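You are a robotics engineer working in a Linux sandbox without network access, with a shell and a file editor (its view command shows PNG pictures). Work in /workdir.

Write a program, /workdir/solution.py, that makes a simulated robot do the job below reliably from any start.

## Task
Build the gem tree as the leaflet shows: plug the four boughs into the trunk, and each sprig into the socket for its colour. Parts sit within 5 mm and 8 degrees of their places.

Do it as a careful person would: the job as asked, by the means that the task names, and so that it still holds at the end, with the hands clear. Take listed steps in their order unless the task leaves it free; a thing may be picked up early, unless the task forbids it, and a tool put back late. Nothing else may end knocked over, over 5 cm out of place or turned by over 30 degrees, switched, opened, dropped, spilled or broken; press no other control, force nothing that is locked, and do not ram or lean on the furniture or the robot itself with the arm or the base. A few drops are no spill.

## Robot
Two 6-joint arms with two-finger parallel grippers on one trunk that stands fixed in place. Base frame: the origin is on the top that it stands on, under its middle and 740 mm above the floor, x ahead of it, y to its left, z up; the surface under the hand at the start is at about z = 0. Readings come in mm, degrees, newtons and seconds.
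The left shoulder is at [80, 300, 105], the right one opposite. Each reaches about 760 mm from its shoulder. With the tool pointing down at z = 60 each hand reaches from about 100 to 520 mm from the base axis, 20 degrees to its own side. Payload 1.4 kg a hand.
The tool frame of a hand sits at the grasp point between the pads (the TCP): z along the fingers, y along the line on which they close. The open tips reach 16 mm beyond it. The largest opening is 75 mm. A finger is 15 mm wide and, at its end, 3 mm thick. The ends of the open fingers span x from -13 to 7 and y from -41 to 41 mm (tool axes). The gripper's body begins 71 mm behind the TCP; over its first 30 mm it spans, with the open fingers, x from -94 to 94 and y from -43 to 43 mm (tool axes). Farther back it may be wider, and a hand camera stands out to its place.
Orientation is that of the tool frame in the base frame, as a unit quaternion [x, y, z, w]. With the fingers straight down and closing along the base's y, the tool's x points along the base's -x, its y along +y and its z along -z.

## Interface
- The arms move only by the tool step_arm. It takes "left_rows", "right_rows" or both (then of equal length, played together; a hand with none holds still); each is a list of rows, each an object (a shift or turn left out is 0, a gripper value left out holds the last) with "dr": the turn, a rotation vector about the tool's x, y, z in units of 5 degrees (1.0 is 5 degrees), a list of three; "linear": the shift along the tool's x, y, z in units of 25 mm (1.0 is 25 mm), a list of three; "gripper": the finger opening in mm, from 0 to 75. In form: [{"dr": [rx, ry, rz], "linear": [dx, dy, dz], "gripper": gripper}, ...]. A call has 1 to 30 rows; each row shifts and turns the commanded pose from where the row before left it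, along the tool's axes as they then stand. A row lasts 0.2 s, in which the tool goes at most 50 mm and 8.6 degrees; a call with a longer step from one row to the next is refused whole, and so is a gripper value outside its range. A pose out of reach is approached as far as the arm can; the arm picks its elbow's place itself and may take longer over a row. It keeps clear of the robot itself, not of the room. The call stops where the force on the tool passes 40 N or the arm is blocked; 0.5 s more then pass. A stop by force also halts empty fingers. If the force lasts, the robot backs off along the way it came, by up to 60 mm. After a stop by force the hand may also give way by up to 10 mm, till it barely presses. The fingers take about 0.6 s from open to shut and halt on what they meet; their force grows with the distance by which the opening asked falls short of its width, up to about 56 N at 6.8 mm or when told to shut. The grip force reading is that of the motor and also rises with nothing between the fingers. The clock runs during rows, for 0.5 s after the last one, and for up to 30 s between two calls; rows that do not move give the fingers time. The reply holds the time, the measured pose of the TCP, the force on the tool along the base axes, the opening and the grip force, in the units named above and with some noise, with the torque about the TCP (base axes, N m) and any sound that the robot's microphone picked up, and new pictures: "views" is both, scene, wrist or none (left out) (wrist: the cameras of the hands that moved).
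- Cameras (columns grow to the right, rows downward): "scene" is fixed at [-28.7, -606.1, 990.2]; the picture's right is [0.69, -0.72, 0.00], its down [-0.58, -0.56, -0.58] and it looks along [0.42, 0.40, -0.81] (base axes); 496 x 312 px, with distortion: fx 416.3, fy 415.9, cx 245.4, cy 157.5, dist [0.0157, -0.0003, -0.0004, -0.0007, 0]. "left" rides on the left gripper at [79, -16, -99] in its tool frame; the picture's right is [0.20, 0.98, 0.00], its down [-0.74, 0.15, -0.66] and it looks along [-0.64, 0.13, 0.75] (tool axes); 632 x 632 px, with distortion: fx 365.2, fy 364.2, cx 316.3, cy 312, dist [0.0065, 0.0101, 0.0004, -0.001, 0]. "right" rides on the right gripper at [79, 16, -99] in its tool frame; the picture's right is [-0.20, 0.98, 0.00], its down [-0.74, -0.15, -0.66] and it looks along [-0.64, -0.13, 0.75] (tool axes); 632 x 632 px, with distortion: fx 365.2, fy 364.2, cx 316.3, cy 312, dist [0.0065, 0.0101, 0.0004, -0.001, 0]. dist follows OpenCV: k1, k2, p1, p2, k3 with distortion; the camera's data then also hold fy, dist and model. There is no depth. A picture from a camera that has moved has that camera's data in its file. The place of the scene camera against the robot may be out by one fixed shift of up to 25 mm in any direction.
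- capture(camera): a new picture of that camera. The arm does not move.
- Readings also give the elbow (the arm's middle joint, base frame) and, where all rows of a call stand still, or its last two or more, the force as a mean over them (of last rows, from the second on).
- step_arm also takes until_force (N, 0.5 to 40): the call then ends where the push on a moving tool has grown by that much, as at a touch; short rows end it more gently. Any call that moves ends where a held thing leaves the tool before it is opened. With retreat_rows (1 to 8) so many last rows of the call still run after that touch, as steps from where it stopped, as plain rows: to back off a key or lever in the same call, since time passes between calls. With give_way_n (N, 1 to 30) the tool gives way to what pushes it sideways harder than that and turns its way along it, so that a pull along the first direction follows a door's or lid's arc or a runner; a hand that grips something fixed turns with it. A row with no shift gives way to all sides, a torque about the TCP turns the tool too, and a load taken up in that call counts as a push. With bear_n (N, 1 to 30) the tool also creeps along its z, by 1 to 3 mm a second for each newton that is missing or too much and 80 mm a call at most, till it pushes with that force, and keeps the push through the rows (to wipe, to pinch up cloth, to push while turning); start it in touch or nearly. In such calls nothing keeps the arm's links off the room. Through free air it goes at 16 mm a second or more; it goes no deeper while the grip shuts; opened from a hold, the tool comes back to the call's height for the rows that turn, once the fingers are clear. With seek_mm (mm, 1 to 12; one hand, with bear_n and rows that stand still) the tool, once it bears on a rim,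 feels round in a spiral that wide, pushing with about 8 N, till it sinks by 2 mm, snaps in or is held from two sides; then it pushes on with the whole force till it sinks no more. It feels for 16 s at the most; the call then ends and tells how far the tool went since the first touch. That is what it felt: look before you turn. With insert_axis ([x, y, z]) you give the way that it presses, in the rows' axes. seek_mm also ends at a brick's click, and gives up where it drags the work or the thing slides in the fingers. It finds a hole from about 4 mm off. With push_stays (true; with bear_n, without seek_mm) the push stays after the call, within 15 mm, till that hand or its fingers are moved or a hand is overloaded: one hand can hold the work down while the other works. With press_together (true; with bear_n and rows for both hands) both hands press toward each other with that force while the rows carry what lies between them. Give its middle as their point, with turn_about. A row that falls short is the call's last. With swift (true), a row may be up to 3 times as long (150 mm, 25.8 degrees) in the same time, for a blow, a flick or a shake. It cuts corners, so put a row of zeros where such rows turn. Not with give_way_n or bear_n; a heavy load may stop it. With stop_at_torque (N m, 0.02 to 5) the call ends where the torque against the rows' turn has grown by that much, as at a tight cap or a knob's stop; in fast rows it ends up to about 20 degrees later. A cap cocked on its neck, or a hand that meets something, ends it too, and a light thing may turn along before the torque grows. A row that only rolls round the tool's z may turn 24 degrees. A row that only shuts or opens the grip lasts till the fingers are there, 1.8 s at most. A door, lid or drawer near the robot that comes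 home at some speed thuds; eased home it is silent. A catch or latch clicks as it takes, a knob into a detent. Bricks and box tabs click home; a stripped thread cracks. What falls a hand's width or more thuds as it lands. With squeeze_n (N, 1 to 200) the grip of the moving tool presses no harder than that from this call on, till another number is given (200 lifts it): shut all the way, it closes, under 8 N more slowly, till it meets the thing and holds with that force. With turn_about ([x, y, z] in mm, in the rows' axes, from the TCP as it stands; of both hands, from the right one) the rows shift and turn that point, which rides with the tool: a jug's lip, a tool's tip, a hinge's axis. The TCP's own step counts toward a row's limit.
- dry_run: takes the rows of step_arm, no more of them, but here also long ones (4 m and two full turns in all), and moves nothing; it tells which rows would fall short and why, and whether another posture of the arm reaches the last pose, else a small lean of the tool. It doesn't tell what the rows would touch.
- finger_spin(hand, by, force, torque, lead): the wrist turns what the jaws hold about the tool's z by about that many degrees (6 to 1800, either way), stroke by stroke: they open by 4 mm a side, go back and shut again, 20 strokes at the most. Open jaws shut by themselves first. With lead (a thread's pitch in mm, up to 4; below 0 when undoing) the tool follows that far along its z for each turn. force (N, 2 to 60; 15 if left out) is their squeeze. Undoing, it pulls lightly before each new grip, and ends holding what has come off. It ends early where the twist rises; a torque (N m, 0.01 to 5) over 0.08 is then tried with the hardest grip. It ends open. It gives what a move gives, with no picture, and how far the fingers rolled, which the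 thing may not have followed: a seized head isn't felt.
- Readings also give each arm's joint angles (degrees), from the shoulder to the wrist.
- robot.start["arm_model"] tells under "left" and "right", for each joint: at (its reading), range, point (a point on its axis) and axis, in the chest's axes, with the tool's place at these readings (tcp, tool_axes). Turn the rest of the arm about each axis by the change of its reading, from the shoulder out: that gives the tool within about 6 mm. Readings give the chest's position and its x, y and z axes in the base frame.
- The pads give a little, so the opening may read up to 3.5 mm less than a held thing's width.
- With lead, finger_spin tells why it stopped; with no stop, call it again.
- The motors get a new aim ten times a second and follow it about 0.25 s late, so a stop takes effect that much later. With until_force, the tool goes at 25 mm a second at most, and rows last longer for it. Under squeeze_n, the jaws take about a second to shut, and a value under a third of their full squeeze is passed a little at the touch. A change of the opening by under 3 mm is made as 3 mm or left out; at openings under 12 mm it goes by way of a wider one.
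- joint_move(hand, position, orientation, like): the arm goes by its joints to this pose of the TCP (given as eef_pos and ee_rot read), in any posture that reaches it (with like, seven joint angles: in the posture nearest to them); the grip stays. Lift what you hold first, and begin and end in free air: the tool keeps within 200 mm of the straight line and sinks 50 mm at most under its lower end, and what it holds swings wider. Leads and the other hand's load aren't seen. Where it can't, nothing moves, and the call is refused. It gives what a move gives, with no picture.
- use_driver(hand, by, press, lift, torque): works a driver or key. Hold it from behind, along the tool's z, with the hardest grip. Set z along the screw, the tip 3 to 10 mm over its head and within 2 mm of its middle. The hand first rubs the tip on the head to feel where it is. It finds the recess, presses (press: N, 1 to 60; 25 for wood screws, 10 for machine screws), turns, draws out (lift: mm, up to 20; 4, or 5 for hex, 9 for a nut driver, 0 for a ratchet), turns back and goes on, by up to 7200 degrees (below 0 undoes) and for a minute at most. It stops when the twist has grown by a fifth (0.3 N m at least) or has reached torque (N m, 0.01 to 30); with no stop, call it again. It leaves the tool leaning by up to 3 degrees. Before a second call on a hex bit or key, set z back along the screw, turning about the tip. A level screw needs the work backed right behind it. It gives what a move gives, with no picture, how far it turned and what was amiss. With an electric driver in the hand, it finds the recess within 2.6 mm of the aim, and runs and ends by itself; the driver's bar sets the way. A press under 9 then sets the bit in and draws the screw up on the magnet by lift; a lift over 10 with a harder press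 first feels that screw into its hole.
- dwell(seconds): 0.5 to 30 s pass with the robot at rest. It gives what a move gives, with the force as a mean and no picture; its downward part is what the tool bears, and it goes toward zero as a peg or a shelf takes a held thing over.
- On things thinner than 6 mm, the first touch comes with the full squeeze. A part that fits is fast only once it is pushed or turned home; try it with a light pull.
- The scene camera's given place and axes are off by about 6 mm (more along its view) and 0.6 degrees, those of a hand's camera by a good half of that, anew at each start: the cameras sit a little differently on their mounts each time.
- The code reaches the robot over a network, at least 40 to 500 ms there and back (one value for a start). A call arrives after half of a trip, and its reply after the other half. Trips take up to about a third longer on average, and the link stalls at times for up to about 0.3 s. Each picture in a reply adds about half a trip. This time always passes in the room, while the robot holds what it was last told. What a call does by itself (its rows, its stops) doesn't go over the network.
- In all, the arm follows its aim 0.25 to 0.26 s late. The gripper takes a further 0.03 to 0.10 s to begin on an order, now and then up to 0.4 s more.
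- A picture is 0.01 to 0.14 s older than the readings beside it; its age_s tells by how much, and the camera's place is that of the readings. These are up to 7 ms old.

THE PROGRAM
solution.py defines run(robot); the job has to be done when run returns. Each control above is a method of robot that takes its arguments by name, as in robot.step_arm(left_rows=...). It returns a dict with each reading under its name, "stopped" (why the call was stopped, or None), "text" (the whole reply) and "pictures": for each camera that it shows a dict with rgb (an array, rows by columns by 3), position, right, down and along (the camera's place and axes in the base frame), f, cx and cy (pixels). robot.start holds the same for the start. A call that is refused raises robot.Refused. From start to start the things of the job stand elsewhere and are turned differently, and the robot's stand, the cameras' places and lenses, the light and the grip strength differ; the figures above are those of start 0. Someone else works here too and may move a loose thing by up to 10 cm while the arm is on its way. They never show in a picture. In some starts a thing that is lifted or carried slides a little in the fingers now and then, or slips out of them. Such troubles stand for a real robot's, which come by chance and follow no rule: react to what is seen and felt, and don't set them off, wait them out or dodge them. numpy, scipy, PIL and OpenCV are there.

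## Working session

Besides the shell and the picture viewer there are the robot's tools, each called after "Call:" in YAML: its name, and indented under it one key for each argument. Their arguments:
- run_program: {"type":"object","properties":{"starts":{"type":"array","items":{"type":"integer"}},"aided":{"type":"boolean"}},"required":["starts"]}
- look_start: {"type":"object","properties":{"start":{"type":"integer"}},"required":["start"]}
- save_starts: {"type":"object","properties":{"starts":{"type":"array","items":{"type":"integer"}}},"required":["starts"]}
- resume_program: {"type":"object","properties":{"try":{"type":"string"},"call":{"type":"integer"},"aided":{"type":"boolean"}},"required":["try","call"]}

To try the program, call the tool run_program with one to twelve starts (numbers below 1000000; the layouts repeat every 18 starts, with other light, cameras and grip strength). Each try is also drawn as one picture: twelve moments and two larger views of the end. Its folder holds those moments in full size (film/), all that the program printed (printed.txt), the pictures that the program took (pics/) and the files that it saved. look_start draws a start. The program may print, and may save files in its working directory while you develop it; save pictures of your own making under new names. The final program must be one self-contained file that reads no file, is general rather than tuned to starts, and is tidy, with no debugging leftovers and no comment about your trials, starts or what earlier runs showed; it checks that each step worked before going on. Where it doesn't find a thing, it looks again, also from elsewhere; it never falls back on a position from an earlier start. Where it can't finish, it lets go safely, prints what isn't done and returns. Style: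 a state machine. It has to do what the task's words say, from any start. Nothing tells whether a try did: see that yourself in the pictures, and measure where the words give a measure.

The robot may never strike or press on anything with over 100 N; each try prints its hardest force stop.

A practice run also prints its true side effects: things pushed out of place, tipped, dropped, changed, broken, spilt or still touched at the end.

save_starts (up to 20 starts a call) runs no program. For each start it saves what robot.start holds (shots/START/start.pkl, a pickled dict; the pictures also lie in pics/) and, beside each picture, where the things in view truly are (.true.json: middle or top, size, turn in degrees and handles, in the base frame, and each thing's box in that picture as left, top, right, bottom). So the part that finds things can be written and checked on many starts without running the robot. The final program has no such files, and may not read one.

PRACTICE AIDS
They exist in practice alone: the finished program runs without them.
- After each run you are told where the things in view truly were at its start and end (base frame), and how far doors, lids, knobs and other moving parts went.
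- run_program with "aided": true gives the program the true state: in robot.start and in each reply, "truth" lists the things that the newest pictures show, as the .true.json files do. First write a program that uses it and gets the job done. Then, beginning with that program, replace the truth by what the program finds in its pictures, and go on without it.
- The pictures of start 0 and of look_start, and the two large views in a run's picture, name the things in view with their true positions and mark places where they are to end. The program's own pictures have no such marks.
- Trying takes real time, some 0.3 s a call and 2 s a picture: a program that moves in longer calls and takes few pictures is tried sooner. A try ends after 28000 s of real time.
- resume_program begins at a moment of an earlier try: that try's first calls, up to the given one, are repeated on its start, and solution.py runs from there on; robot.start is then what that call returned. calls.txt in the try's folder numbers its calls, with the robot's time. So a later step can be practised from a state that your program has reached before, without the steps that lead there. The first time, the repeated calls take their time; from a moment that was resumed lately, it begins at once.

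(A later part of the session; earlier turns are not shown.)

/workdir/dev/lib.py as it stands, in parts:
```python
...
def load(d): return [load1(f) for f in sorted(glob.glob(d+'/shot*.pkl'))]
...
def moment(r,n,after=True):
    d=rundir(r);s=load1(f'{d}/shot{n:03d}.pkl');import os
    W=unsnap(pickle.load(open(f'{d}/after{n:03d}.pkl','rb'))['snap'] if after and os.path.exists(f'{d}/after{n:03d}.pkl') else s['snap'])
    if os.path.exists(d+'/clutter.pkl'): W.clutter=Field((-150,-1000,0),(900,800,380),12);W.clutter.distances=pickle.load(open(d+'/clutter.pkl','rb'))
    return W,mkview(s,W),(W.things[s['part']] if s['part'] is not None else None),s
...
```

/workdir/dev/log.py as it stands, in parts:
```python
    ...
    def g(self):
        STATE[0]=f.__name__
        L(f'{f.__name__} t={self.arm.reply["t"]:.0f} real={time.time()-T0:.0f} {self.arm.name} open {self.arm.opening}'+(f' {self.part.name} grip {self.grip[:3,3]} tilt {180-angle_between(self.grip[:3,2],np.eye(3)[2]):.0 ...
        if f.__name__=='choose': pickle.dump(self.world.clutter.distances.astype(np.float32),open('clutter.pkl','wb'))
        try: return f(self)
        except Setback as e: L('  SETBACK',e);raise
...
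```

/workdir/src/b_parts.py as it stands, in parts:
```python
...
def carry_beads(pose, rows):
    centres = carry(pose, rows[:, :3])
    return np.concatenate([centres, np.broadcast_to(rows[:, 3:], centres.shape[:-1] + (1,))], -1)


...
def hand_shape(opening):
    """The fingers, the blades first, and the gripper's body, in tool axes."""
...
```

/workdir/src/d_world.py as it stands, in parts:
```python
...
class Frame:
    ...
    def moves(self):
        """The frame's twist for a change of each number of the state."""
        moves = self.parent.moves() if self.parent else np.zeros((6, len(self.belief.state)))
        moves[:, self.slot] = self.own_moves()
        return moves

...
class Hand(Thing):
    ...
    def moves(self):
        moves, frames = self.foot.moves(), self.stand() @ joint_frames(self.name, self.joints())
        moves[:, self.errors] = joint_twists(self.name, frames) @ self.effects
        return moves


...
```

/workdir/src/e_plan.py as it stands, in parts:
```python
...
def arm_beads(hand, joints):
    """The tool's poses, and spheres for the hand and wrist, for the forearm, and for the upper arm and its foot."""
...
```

```bash
cd /workdir/dev; cat > /tmp/q2.py <<'E'
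import sys,re;sys.path.insert(0,'/workdir/dev')
from lib import *
W,v,p,s=moment('026:227',83)
corners=np.vstack([part.points[4*(k>1):] for k,part in enumerate(hand_shape(47)[:8])])
def own(hand,j):
    tools,body,fore,upper=arm_beads(hand,j);small=carry_beads(tools,np.pad(corners,((0,0),(0,1))));head=np.concatenate([body,small],1)
    return (norm(head[:, :, None, :3] - upper[:, None, :, :3], axis=-1) - head[:, :, None, 3] - upper[:, None, :, 3]).min((1,2))
for d in sorted(glob.glob('/workdir/runs/02[0256]_*')+glob.glob('/workdir/runs/018_*')):
  try: M=pickle.load(open(d+'/moves.pkl','rb'))
  except Exception: continue
  o=[]
  for n,h in W.hands.items():
    ms=[m for m in M if m['hand']==n and not m['text']];g=own(h,np.array([m['after'] for m in ms]));k=g.argmin();o.append(f"{n[0]} {g[k]:.0f} {ms[k]['state']}")
  print(d[14:],int(d.split('start')[1])%18,*o,end=' | ')
E
python3 /tmp/q2.py
```

```text
018_start56 2 r 65 survey l 64 survey | 018_start57 3 r 3 grasp l 28 lift | 018_start58 4 r -1 grasp l 57 grasp | 018_start62 8 r 7 grasp l 29 grasp | 018_start66 12 r 20 grasp l 12 grasp | 020_start67 13 r 66 survey l 52 lift | 020_start68 14 r 65 survey l 66  | 020_start69 15 r 15 grasp l 51 grasp | 020_start70 16 r 55 grasp l 56 grasp | 020_start71 17 r 15 grasp l 64 survey | 020_start72 0 r 66 survey l 66 survey | 020_start73 1 r 58 reach l 64 survey | 020_start81 9 r 65 survey l 66  | 022_start100 10 r 12 grasp l 66 survey | 022_start106 16 r 40 push_home l 16 reach | 022_start11 11 r 8 recover l 66 survey | 022_start2 2 r 66 survey l 66  | 022_start90 0 r 50 inspect l 66 survey | 022_start91 1 r 45 push_home l 65 survey | 022_start95 5 r 13 grasp l 65 survey | 022_start97 7 r 30 lift l 59 reach | 025_start201 3 r 2 grasp l 27 reach | 025_start202 4 r -1 grasp l 57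 lift | 025_start206 8 r 5 grasp l 37 grasp | 025_start207 9 r 50 inspect l 64 survey | 025_start211 13 r 48 inspect l 50 lift | 025_start212 14 r 65 grasp l 66 survey | 025_start213 15 r 15 grasp l 49 lift | 025_start215 17 r 15 grasp l 64 survey | 026_start0 0 r 45 lay_down l 34 recover | 026_start220 4 r -1 grasp l 60 reach | 026_start221 5 r 25 study_trunk l 66 survey | 026_start224 8 r 6 grasp l 37 grasp | 026_start227 11 r 8 grasp l 65 survey | 026_start229 13 r 65 survey l 26 grasp | 026_start232 16 r 48 push_home l 56 grasp | 026_start81 9 r 65 survey l 66 survey | 
```

```bash
cd /workdir; cat build.sh; wc -l src/*.py; ls runs | tail -12; free -g
```

```text
#!/bin/sh
# build.sh [dev files...]
cd /workdir; cat src/[a-z]_*.py "$@" > solution.py; python3 -m py_compile solution.py && wc -l solution.py
   147 src/a_base.py
   152 src/b_parts.py
   167 src/c_see.py
   526 src/d_world.py
   358 src/e_plan.py
   155 src/f_arm.py
   640 src/g_job.py
  2145 total
025_start211
025_start212
025_start213
025_start215
026_start0
026_start220
026_start221
026_start224
026_start227
026_start229
026_start232
026_start81
               total        used        free      shared  buff/cache   available
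Mem:               3           0           3           0           0           3
Swap:              0           0           0
```

```bash
cd /workdir; cat src/g_job.py | head -420
```

```text
# ---------------------------------------------------------------- the job

def leaflet_steps(world):
    """The seats of each step of the leaflet, in its order."""
    steps = [[Seat(world.trunk, turn(Z, side) @ shift(*top) @ turn(Z, heading), kind) for side in (0, 180)]
             for kind, top, heading in zip(("long", "short"), TRUNK_SOCKETS, (0, 90))]
    for kind, beside, at_tip in (("long", GREEN, PURPLE), ("short", ORANGE, RED)):
        boughs, cups = [bough for bough in world.boughs if bough.kind == kind], shift(*bough_cups(kind).T)
        steps.append([Seat(bough, cup, beside) for bough in boughs for cup in cups[:2]])
        steps.append([Seat(bough, cups[2], at_tip) for bough in boughs])
    return steps + [[Seat(world.trunk, shift(*TRUNK_TOP), YELLOW)]]


def heading(pose):
    return np.degrees(np.arctan2(pose[Y, X] - pose[X, Y], pose[X, X] + pose[Y, Y]))


def difference(a, b):
    """How far two poses are apart, a degree counting as a millimetre."""
    return norm(to_vector(inv(a) @ b))


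class Job:
    """The state machine.  Each state is a method that returns the next one."""

    SWEEPS = [(-35, 0, 35, 70), (-60, -18, 18, 52, 85)]
    SEARCH_SPOTS = [(x, y, 0) for y in range(-650, 400, 250) for x in (130, 380)]
    SEAT_TRIES = 20
    SEARCHES = 6
    SETBACKS = 100
    DEAR = 17
    HOPELESS = 1000.0

    def __init__(self, robot):
        self.world = World()
        self.arms = [Arm(robot, hand) for hand in self.world.hands.values()]
        self.arm, self.helper = self.arms
        self.steps = leaflet_steps(self.world)
        self.seats = sum(self.steps, [])
        self.part = self.target = self.seat = self.grip = self.way = None
        self.watching, self.lean = False, np.eye(4)
        self.parked, self.stuck, self.strayed, self.alarms = set(), set(), [], []
        self.setbacks = self.tries = self.surveys = 0

    def run(self):
        state = self.raise_hands
        while state and self.setbacks < self.SETBACKS + self.SEAT_TRIES:
            try:
                state = state()
            except Setback as setback:
                print(f"{state.__name__}: {setback}")
                self.setbacks += 1
                state = self.resume if state == self.recover else self.recover
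        if self.holding():
            with suppress(Setback):
                self.let_go()
        self.report()

    def report(self):
        left = [GEMS.get(seat.sort, seat.sort) + (" sprig" if seat.sort in GEMS else " bough")
                for seat in self.seats if not seat.part]
        print("Not done: " + ", ".join(left) if left else "The gem tree is built.")

    # -------- moving

    def holding(self):
        return self.part is not None and self.part.parent is self.arm.hand

    def hold(self):
        """The tool's pose in the frame of the part that it holds."""
        return inv(self.part.pose()) @ self.arm.hand.pose()

    def in_fingers(self):
        return abs(self.arm.opening - self.way.width) < 5

    def lose_part(self):
        self.part.forget()
        self.arm.weight = 0

    def load(self, arm):
        return carry_beads(inv(self.hold()), self.part.beads) if arm is self.arm and self.holding() else NO_LOAD

    def room(self):
        return Room(self.world, self.arm.hand)

    def travel(self, arm, goal):
        corners = Room(self.world, arm.hand).route(goal, max(arm.opening, arm.grip), self.load(arm))
        if corners is None:
            raise Setback(f"no free way for the {arm.name} arm")
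        self.parked.discard(arm)
        arm.follow(corners)

    def rise(self, height):
        self.arm.follow(self.room().raised(self.arm.hand.joints(), np.linspace(0, height, 5)[1:]), 7, touching=True)

    def let_go(self):
        self.arm.set_grip(self.way.approach)
        self.lose_part()
        self.rise(self.way.peg + STAND_OFF)

    def park(self, arm):
        self.watching = False
        if arm not in self.parked:
            self.travel(arm, PARKED)
            self.parked.add(arm)

    def use(self, hand):
        """Makes a hand the working one and gets the other out of its way."""
        if hand is not self.arm.hand:
            self.arm, self.helper = self.helper, self.arm
        self.park(self.helper)

    # -------- looking

    def view(self, arm):
        picture, other = arm.picture(), self.helper if arm is self.arm else self.arm
        other.take(arm.reply)
        return View(picture, arm.hand, robot_pieces(arm.hand, other.hand))

    def needed_bases(self):
        """The trunk, and the boards that hold a part or are about to."""
        world = self.world
        return [base for base in world.bases
                if base is world.trunk or len(world.family(base)) > 1 or (self.seat and base is self.seat.holder)]

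    def look(self, arm, doubts=None):
        """A board or trunk that is missed has strayed, unless it was missed from here before and hadn't moved."""
        seen, eye = self.world.observe(self.view(arm), doubts), arm.hand.camera.pose()
        for base in set(self.needed_bases()) & set(seen.missing):
            if all(difference(was, base.pose()) > 12 or difference(old_eye, eye) > 70 for was, old_eye in self.alarms):
                self.alarms.append((base.pose(), eye))
                self.strayed.append(base)
        if self.strayed:
            raise Setback(f"the {self.strayed[0].name} isn't where it was")
        self.world.learn_colours(seen.gems)
        return seen

    def look_at(self, points, distance, earlier, doubts=None):
        """Looks at some points with the hand that can do so best, and notes from where."""
        offers = [plan_look(Room(self.world, arm.hand), points, arm.opening, distance, earlier) + (arm.hand,)
                  for arm in self.arms]
        cost, joints, hand = min(offers, key=lambda offer: offer[0] + (offer[2] is not self.arm.hand))
        if np.isinf(cost):
            raise Setback("no place to look from")
        self.use(hand)
        self.travel(self.arm, joints)
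        earlier.append(hand.camera.pose()[:3, 3])
        return self.look(self.arm, doubts)

    def look_round(self, points, distance, count):
        earlier = []
        return [self.look_at(points, distance, earlier) for _ in range(count)]

    def sweep(self, lookout, pans):
        """Pictures from both cameras, panned over the table."""
        views, self.watching = [], False
        if self.world.clutter:
            for arm in self.helper, self.arm:
                self.travel(arm, lookout)
        for arm in self.arms:
            for pan in pans:
                arm.follow([lookout + [pan, 0, 0, 0, 0, 0]])
                views.append(self.view(arm))
            arm.follow([lookout])
        return views

    def back_to_now(self):
        """Matching older pictures leaves the hands as they were then."""
        for arm in self.arms:
            arm.take(arm.reply)

    def slide_doubt(self):
        """How far the held part may slide: mostly down, and round the grip."""
        sigmas = np.array([1.5, 1.5, 6, 6, 6, 4]) * min(1 + self.tries / 2, 3)
        return {self.part: [(sigmas, shift(*self.arm.hand.pose()[:3, 3]))]}

    def check_part(self):
        """Looks at the part that is to be taken."""
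        part = self.part
        if part in self.look(self.arm, {part: [(World.RISEN if part.plugged else World.FALLEN,)]}).missing:
            self.lose_part()
            raise Setback(f"the {part.name} isn't there")

    def rock_holder(self):
        """A bough has play in its socket, and rocks when one of its cups is pressed or loaded."""
        holder = self.seat.holder
        if holder in self.world.boughs:
            holder.loosen([0.05, 0.05, 0, 1.5, 0.5, 0.5], holder.pose() @ shift(z=-SQUARE_PEG[1] / 2))

    def watch_load(self):
        """Looks at the held part and its seat, with both hands if the other one is watching."""
        part, holder = self.part, self.seat.holder
        part.loosen([0.15, 0.15, 0.6, 0.4, 0.4, 0.3], shift(*self.arm.hand.pose()[:3, 3]))
        self.rock_holder()
        doubts = self.slide_doubt()
        if holder in self.world.boughs:
            doubts[holder] = [(World.RISEN,)]
        seen = self.look(self.arm, doubts)
        if part in seen.missing or not self.in_fingers():
            raise Setback(f"the {part.name} isn't in the fingers as it was")
        if holder in seen.missing and holder in self.world.boughs:
            holder.home.part = None
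            holder.forget()
            raise Setback(f"the {holder.name} has left its socket")
        self.centre_peg()
        if self.watching:
            seen = self.look(self.helper, self.slide_doubt())
            self.centre_peg()
        return seen

    def post_helper(self, seated, lifts):
        """Has the free hand watch the seat from the side, clear of the working hand at these lifts over a pose."""
        arm, helper = self.arm, self.helper
        room = Room(self.world, helper.hand)
        for joints in self.room().raised(arm.hand.joints_for(seated), np.array(lifts)):
            room.reserve(arm.hand, joints, self.load(arm))
        eye = (seated @ CAMERA[arm.name])[:3, 3]
        cost, joints = plan_look(room, carry(self.seat.pose(), MOUTH), helper.opening, 200, [eye])
        if cost < 14:
            self.travel(helper, joints)
            self.watching = True
            self.look(helper, self.slide_doubt())

    # -------- the held part against its seat

    def peg_end(self):
        return np.array([0, 0, self.part.shape[0].points[:, Z].min()])

    def tip(self):
        """The end of the peg in the seat's frame."""
        return carry(self.seat.offset(self.part), [self.peg_end()])[0]

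    def goal(self, height):
        """The tool's pose that has the part this high over its seat."""
        spin = heading(self.seat.offset(self.part)) if self.part.kind == "sprig" else 0
        return self.seat.pose() @ shift(z=height) @ turn(Z, spin) @ self.lean @ self.hold()

    def doubt_distance(self, sigma):
        """Allows for the held part being nearer to the hand's camera, or farther."""
        along_ray = np.eye(4)
        along_ray[:3, :3] = np.linalg.svd([(self.part.pose() - self.arm.hand.camera.pose())[:3, 3]])[2].T
        self.part.loosen([sigma, 0, 0, 0, 0, 0], along_ray)

    def note_tip(self, axis, place, sigma):
        """Takes in where the end of the peg must be along an axis of the seat."""
        moves = self.seat.pose()[:3, axis] @ self.part.point_moves(self.peg_end(), self.seat.holder)
        self.world.belief.measure(moves, place - self.tip()[axis], sigma)

    def centre_peg(self):
        """A peg that is down in its hole can't be off to the side."""
        if self.tip()[Z] < -3.5 and norm(self.tip()[:2]) < 6:
            for axis in X, Y:
                self.note_tip(axis, 0, 0.4)

    def note_touch(self):
        """The peg stands at the mouth.  Its height tells what one camera can't: how far away it is."""
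        height = self.tip()[Z]
        self.doubt_distance(2 * abs(height - np.clip(height, -2, 0)))
        self.note_tip(Z, -0.7, 1)

    def placing(self):
        """The best pose of the tool, as it holds the part, with the part in its seat; None if there is none.
        The peg's play allows for a slight lean, which is noted."""
        if not self.seat.holder.known() or (self.way is BY_PEG and self.seat.holder is not self.world.table):
            return None
        hand, leans = self.arm.hand, shift(*self.peg_end()) @ LEANS @ shift(*-self.peg_end())
        poses, costs = place_costs(self.room(), self.part, self.way, self.seat.pose(), leans @ self.hold(), -4)
        costs += np.nan_to_num(norm(hand.joints_for(poses) - hand.joints(), axis=-1)) / 150
        costs[1:] += 6
        best = np.unravel_index(costs.argmin(), costs.shape)
        self.lean = leans[best[0]]
        return poses[best] if np.isfinite(costs[best]) else None

    # -------- planning

    def plans(self, parts, seats):
        return [plan for arm in self.arms for plan in plan_picks(self.world, arm.hand, parts, seats)]

    def spare_holes(self):
        """The holes in which the part could wait, each with the cost of taking it on from there to its target."""
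        world, part = self.world, self.part
        if part.kind == "sprig":
            holes = [Seat(world.sprig_board, shift(*hole, BOARD_TOP[1])) for hole in SPRIG_HOLES]
        else:
            holes = [Seat(world.bough_board, shift(*hole, BOARD_TOP[0]) @ turn(Z, angle))
                     for hole in BOUGH_HOLES for angle in range(0, 360, 90)]
        room = Room(world, self.arm.hand, part)
        holes = [hole for hole in holes if hole.holder.known() and room.gap_round(part, hole) > 5]
        was, belief = (part.parent, part.anchor, part.plugged, part.home), world.belief.save()
        for hole in holes:
            world.plug(part, hole)
            hole.onward = min([plan.cost for plan in self.plans([part], [self.target])] + [self.HOPELESS])
        part.parent, part.anchor, part.plugged, part.home = was
        world.belief.restore(belief)
        return holes

    def spare_places(self):
        """Free places on the table; from those where the part lies on its side it is best taken on."""
        room = Room(self.world, self.arm.hand, self.part)
        handy = self.arm.hand.foot.anchor[:2, 3] + [250, 0]
        spots = sorted(self.world.bare_spots, key=lambda spot: norm(spot - handy))[:900]
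        places = [Seat(self.world.table, shift(z=2) @ pose) for pose in self.part.strewn(RNG.choice(spots, 3000))]
        places = sorted(places, key=lambda place: -min(room.gap_round(self.part, place), 60))[:600]
        for place in places:
            tilt = angle_between(place.pose()[:3, Z], [0, 0, 1])
            place.onward = ((tilt - 65) / 10) ** 2 + (norm(place.pose()[:2, 3] - handy) / 120) ** 2
        return places

    def first_open_step(self):
        """The seats of the first step that can go on, and the parts for them.  A stray part comes first."""
        world, placed = self.world, [seat.part for seat in self.seats]
        for step in self.steps:
            seats = [seat for seat in step if not seat.part and seat.failures < self.SEAT_TRIES
                     and (seat.holder is world.trunk or seat.holder in placed)]
            parts = [part for part in world.parts if part.sort == step[0].sort and part.known()
                     and part not in placed and part not in self.stuck]
            strays = [part for part in parts if not part.plugged or part.home.sort]
            if seats and parts:
                return seats, strays[:1] or parts
        return [], []

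    # -------- states

    def raise_hands(self):
        for arm in self.arms:
            start = arm.hand.pose()
            rising = [shift(z=lift) @ start @ turn(Y, -lean) for lift, lean in ((25, 3), (75, 15), (120, 26))]
            arm.follow([*arm.hand.joints_for(np.array(rising)), LOOKOUT])
        return self.survey

    def survey(self):
        """Looks over the table till the trunk and both boards are found, and maps what else stands there."""
        world, views = self.world, []
        for lookout, pans in zip((HIGH_LOOKOUT if world.clutter else LOOKOUT, HIGH_LOOKOUT), self.SWEEPS):
            views += self.sweep(lookout, pans)
            while self.strayed:
                self.strayed.pop().forget()
            for base in 2 * world.bases:
                if not base.known():
                    world.find_base(base, views)
            self.back_to_now()
            if all(base.known() for base in world.bases):
                break
        for view in views:
            world.learn_colours(world.observe(view).gems)
        map_clutter(world, views)
        self.back_to_now()
        for base in self.needed_bases():
            if not base.known() and self.surveys < self.SEARCHES:
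                self.strayed.append(base)
                self.surveys += 1
                raise Setback(f"the {base.name} isn't to be seen")
        return self.bring if self.holding() else self.study_trunk

    def study_trunk(self):
        if self.world.trunk.known():
            mouths = [seat.pose()[:3, 3] for seat in self.seats if seat.holder is self.world.trunk]
            self.look_round(np.array(mouths), 210, 2)
        return self.choose

    def choose(self):
        """Takes the first step that is open, shares out its parts, and begins with the hardest of them."""
        world = self.world
        if self.setbacks >= self.SETBACKS or not world.trunk.known():
            return self.finish
        for part in world.parts:
            if not part.parent and len(part.searched) < self.SEARCHES:
                self.part, self.way = part, HANDLING[part.kind]
                return self.search
        seats, parts = self.first_open_step()
        if not seats:
            return self.inspect
        costs, plans = np.full((len(seats), len(parts)), self.HOPELESS), {}
        for plan in self.plans(parts, seats):
            pair = seats.index(plan.seat), parts.index(plan.part)
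            cost = plan.cost + 0.7 * (plan.hand is not self.arm.hand)
            if cost < costs[pair]:
                costs[pair], plans[pair] = cost, plan
        pairs = list(zip(*linear_sum_assignment(costs)))
        pair = max([pair for pair in pairs if costs[pair] < self.DEAR] or pairs, key=costs.__getitem__)
        self.target, self.part, self.way = seats[pair[0]], parts[pair[1]], HANDLING[parts[0].kind]
        offers = [(costs[pair], plans.get(pair))]
        if costs[pair] > self.DEAR:
            offers += [(plan.cost + plan.seat.onward, plan) for plan in self.plans([self.part], self.spare_holes())]
        plan = min(offers, key=lambda offer: offer[0])[1]
        if plan is None and not self.part.plugged:
            plan = min((plan for arm in self.arms for plan in plan_salvage(world, arm.hand, self.part, self.target)),
                       key=lambda plan: plan.cost)
        if plan is None or np.isinf(plan.cost):
            self.stuck.add(self.part)
            raise Setback(f"no way to plug in a {self.part.name} for now")
        self.seat, self.way, self.grip = plan.seat, plan.way, plan.grip
        self.use(plan.hand)
        return self.reach

    def reach(self):
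        """Hovers over the part and makes sure of it."""
        arm, part, planned = self.arm, self.part, self.part.pose()
        arm.grip = self.way.approach
        self.travel(arm, self.room().overlook(planned @ self.grip, 55, arm.grip, NO_LOAD, carry(planned, MOUTH[2:])))
        self.check_part()
        if difference(planned, part.pose()) > 15 or part.sort != self.target.sort:
            raise Setback(f"the {part.name} isn't as it seemed from afar")
        return self.grasp

    def grasp(self):
        arm, part, way, hovered = self.arm, self.part, self.way, self.part.pose()
        back = np.eye(3)[Z] if part.plugged else -(hovered @ self.grip)[:3, Z]
        arm.slide(shift(*back * (way.peg + STAND_OFF)) @ hovered @ self.grip)
        arm.slide(shift(*back * 4) @ hovered @ self.grip, 8)
        self.check_part()
        if difference(hovered, part.pose()) > 8 or norm(arm.miss(part.pose() @ self.grip)) > 12:
            raise Setback(f"the fingers aren't at the {part.name}")
        arm.settle(part.pose() @ self.grip)
        arm.set_grip(0, LIGHT_SQUEEZE)
        if not self.in_fingers():
            raise Setback(f"the fingers didn't take the {part.name}")
        return self.lift
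```

```bash
cd /workdir; sed -n 420,640p src/g_job.py
```

```text
        return self.lift

    def lift(self):
        """Draws the part out with a light grip, makes sure that its holder stayed down, and grips it firmly."""
        arm, part, way = self.arm, self.part, self.way
        holder, taken, start = part.parent, arm.hand.pose(), part.pose()
        part.attach(arm.hand)
        part.loosen(np.repeat([0.6, 1.5] if part.plugged else [1.5, 5], 3), taken)
        part.plugged, self.tries = False, 0
        arm.weight, arm.weight_at = way.weight, carry(inv(self.hold()), [part.middle()])[0]
        clear = shift(z=way.peg + STAND_OFF) @ taken
        arm.slide(clear, 6, touching=True)
        seen = self.world.observe(self.view(arm), self.slide_doubt())
        if seen.due([holder]) > 10 and seen.share([holder]) < 0.4 and arm.miss(clear)[Z] > 3:
            arm.weight = 0
            arm.slide(taken, 6, touching=True)
            self.world.plug(part, part.home)
            raise Setback(f"the {part.name} jams in the {holder.name}")
        short = way.peg + STAND_OFF - (part.pose() - start)[Z, 3]
        if short > 3:
            self.rise(short + 3)
        arm.set_grip(0, way.firm)
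        part.loosen([0.3, 0.3, 0.3, 1, 1, 1], arm.hand.pose())
        if not self.in_fingers():
            raise Setback(f"the {part.name} slipped out")
        return self.bring

    def bring(self):
        """Carries the part high over its seat and makes sure that the seat is where it was."""
        arm, seat = self.arm, self.seat
        self.park(self.helper)
        seated, before = self.placing(), seat.pose()
        if seated is None:
            return self.put_back
        if seat.holder is self.world.table:
            return self.lay_down
        group = self.world.family(next(base for base in self.world.bases if seat.holder.rides_on(base)))
        top = max(carry_beads(thing.pose(), thing.beads)[:, 2:].sum(1).max(initial=0) for thing in group)
        lift = max(top + 15 - before[Z, 3], 30) + self.way.peg
        self.travel(arm, self.room().overlook(seated, lift, arm.opening, self.load(arm), carry(before, MOUTH)))
        if self.watch_load().due(group) < 30:
            self.post_helper(seated, [0, 30, 60])
        if difference(before, seat.pose()) > 12:
            raise Setback(f"the {seat.holder.name} has moved")
        return self.hover

    def hover(self):
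        """Comes down to a little above the seat, and gets the other hand to watch."""
        arm, seated, before = self.arm, self.placing(), self.seat.pose()
        if seated is None:
            raise Setback(f"the {self.part.name} can't be plugged in as it is held")
        joints = arm.hand.joints_for(shift(z=self.way.peg + STAND_OFF + np.arange(15, -1, -3)) @ seated)
        self.travel(arm, joints[np.argmax(arm.hand.joint_room(joints) > 0.5)])
        self.watch_load()
        if difference(before, self.seat.pose()) > 12:
            raise Setback(f"the {self.seat.holder.name} has moved")
        if not self.watching:
            self.post_helper(seated, [0, 20, 45])
        return self.align

    def align(self):
        """Brings the peg's tip just over the mouth, by sight."""
        arm, over = self.arm, self.way.peg + 3.5
        for attempt in range(6):
            tip = carry(inv(self.hold()), [self.peg_end()])[0]
            arm.settle(self.goal(over), tip, 0.9)
            self.watch_load()
            apart = difference(arm.hand.pose(), self.goal(over))
            if apart > 15 or arm.pressing():
                break
            if norm(self.tip()[:2]) < 1 + 0.15 * attempt and apart < 3.5:
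                return self.enter
        raise Setback(f"the {self.part.name} can't be lined up")

    def enter(self):
        """Lowers the peg into the mouth, and feels round if it catches there."""
        arm, inside = self.arm, self.way.peg - 8
        arm.slide(self.goal(inside), 4, touching=True)
        self.watch_load()
        height = self.tip()[Z]
        if height < -4.5 and norm(self.tip()[:2]) < 4:
            return self.push_home
        if norm(self.tip()[:2]) < (2 if self.seat.sort else 4):
            arm.stir(carry(inv(self.hold()), [self.peg_end()])[0])
            arm.slide(self.goal(inside - 2), 4, touching=True)
            if self.tip()[Z] < height - 2.5:
                return self.push_home
        self.note_touch()
        raise Setback(f"the {self.part.name} stands on the rim")

    def push_home(self):
        """Pushes the part down.  A sprig that sticks deep in its cup is left to sink: it could pull the bough out."""
        arm, part = self.arm, self.part
        arm.slide(self.goal(3), 5, touching=True)
        for beyond in (3, 6):
            if arm.miss(self.goal(-beyond))[Z] < -14:
                break
            arm.slide(self.goal(-beyond), 5, touching=True)
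            part.loosen([0.4, 0.4, 1, 1, 1, 1])
            self.watch_load()
            if norm(self.seat.offset(part)[:3, 3]) < 2.2:
                return self.release
        if part.kind == "sprig" and self.tip()[Z] < -9 and norm(self.tip()[:2]) < 2:
            return self.release
        self.doubt_distance(4)
        raise Setback(f"the {part.name} didn't go home")

    def release(self):
        arm, part, seat = self.arm, self.part, self.seat
        seated, short = arm.hand.pose(), seat.offset(part)[Z, 3]
        arm.set_grip(self.way.release)
        self.world.plug(part, seat)
        part.loosen([0, 0, short, 0, 0, 0])
        seat.part, arm.weight = part, 0
        if seat is self.target:
            self.stuck.clear()
            for hand in self.world.hands.values():
                hand.mishaps.clear()
        arm.slide(shift(z=self.way.peg + STAND_OFF) @ seated, 8, touching=True)
        arm.follow([self.room().raised(arm.hand.joints(), 25)])
        self.rock_holder()
        seen = self.look(arm, {part: [(World.RISEN,)]})
        if part in seen.missing or seat.offset(part)[Z, 3] > 3.5:
            seat.part = None
            if part in seen.missing:
                self.lose_part()
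            raise Setback(f"the {part.name} isn't seated")
        return self.choose

    def put_back(self):
        """Picks a hole for the held part, or else a place on the table, so that it can be taken anew."""
        room, hold = Room(self.world, self.arm.hand, self.part), self.hold()[None]
        for spares in [self.spare_holes] * (self.tries < 10 and self.way is not BY_PEG) + [self.spare_places]:
            costs = {seat: place_costs(room, self.part, self.way, seat.pose(), hold)[1].min() + seat.onward
                     for seat in spares()}
            if np.isfinite(min(costs.values(), default=np.inf)):
                self.seat = min(costs, key=costs.get)
                self.target.failures += 1
                return self.bring
        raise Setback(f"there is no place for the {self.part.name}")

    def lay_down(self):
        arm, resting = self.arm, self.placing()
        self.travel(arm, self.room().raised(arm.hand.joints_for(resting), 25))
        arm.slide(resting, 5, touching=True)
        self.let_go()
        return self.choose

    def search(self):
        """Looks for a lost part: in the hole or seat that it was over, round about, and then all over the table."""
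        world, part, guess = self.world, self.part, self.part.pose()
        part.searched.append(guess[:2, 3])
        for seat in part.home, self.seat:
            free = seat.holder in world.things and seat.holder.known() and seat.part in (None, part)
            if free and norm(seat.offset(part)[:2, 3]) < 20:
                world.plug(part, seat)
                part.loosen([0.5, 0.5, 4, 3, 3, 2])
                looks = self.look_round(carry(seat.pose(), MOUTH[2:]), 170, 2)
                if all(part not in seen.missing and seen.share([part]) > 0.6 for seen in looks):
                    if seat.sort == part.sort and seat.offset(part)[Z, 3] < 2.5:
                        seat.part = part
                    return self.choose
                part.forget(guess)
        middle = carry(guess, [part.middle()])[0] * [1, 1, 0]
        looks = self.look_round(lathe([(50, 30)], middle, 8), 220, 3)
        world.find_part(part, [seen.view for seen in looks])
        if not part.known():
            self.back_to_now()
            looks += [self.look_at(lathe([(110, 20)], spot, 8), 380, []) for spot in self.SEARCH_SPOTS]
            world.guess_part(part, [seen.view for seen in looks])
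        self.back_to_now()
        return self.choose

    def inspect(self):
        """Looks the tree over from several sides; a sprig that is no longer in its seat is sought again."""
        looks = self.look_round(np.array([seat.pose()[:3, 3] for seat in self.seats]), 280, 3)
        for seat in self.seats:
            if sum(seat.part in seen.missing for seen in looks) > 1:
                self.part, self.seat, self.target, seat.part = seat.part, seat, seat, None
                self.lose_part()
                raise Setback(f"the {self.part.name} has left its seat")
        return self.finish

    def recover(self):
        """Backs off after a setback."""
        arm = self.arm
        self.tries += 1
        if self.target and not self.strayed:
            self.target.failures += 1
            arm.hand.mishaps.append(arm.hand.pose())
        if self.holding():
            arm.set_grip(0, self.way.firm)
            if not self.in_fingers():
                self.lose_part()
        if self.holding():
            tip = self.tip()
            if tip[Z] < STAND_OFF and norm(tip[:2]) < 15:
                self.rise(STAND_OFF + 2 - tip[Z])
        elif self.part:
            arm.set_grip(max(self.way.release, arm.grip))
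            if self.room().clearance(arm.hand.joints()[None], arm.opening)[0] < 10:
                self.rise(self.way.peg + STAND_OFF)
        return self.resume

    def resume(self):
        """Sees where to go on after a setback."""
        if self.strayed or not self.world.clutter:
            return self.survey
        if not self.holding():
            return self.survey if self.tries % 8 == 0 else self.choose
        if self.tries % 5 == 0 or self.setbacks == self.SETBACKS:
            return self.put_back
        return self.hover if norm(self.tip()) < 40 and self.seat.holder is not self.world.table else self.bring

    def finish(self):
        for arm in self.arm, self.helper:
            self.park(arm)


def run(robot):
    Job(robot).run()
```

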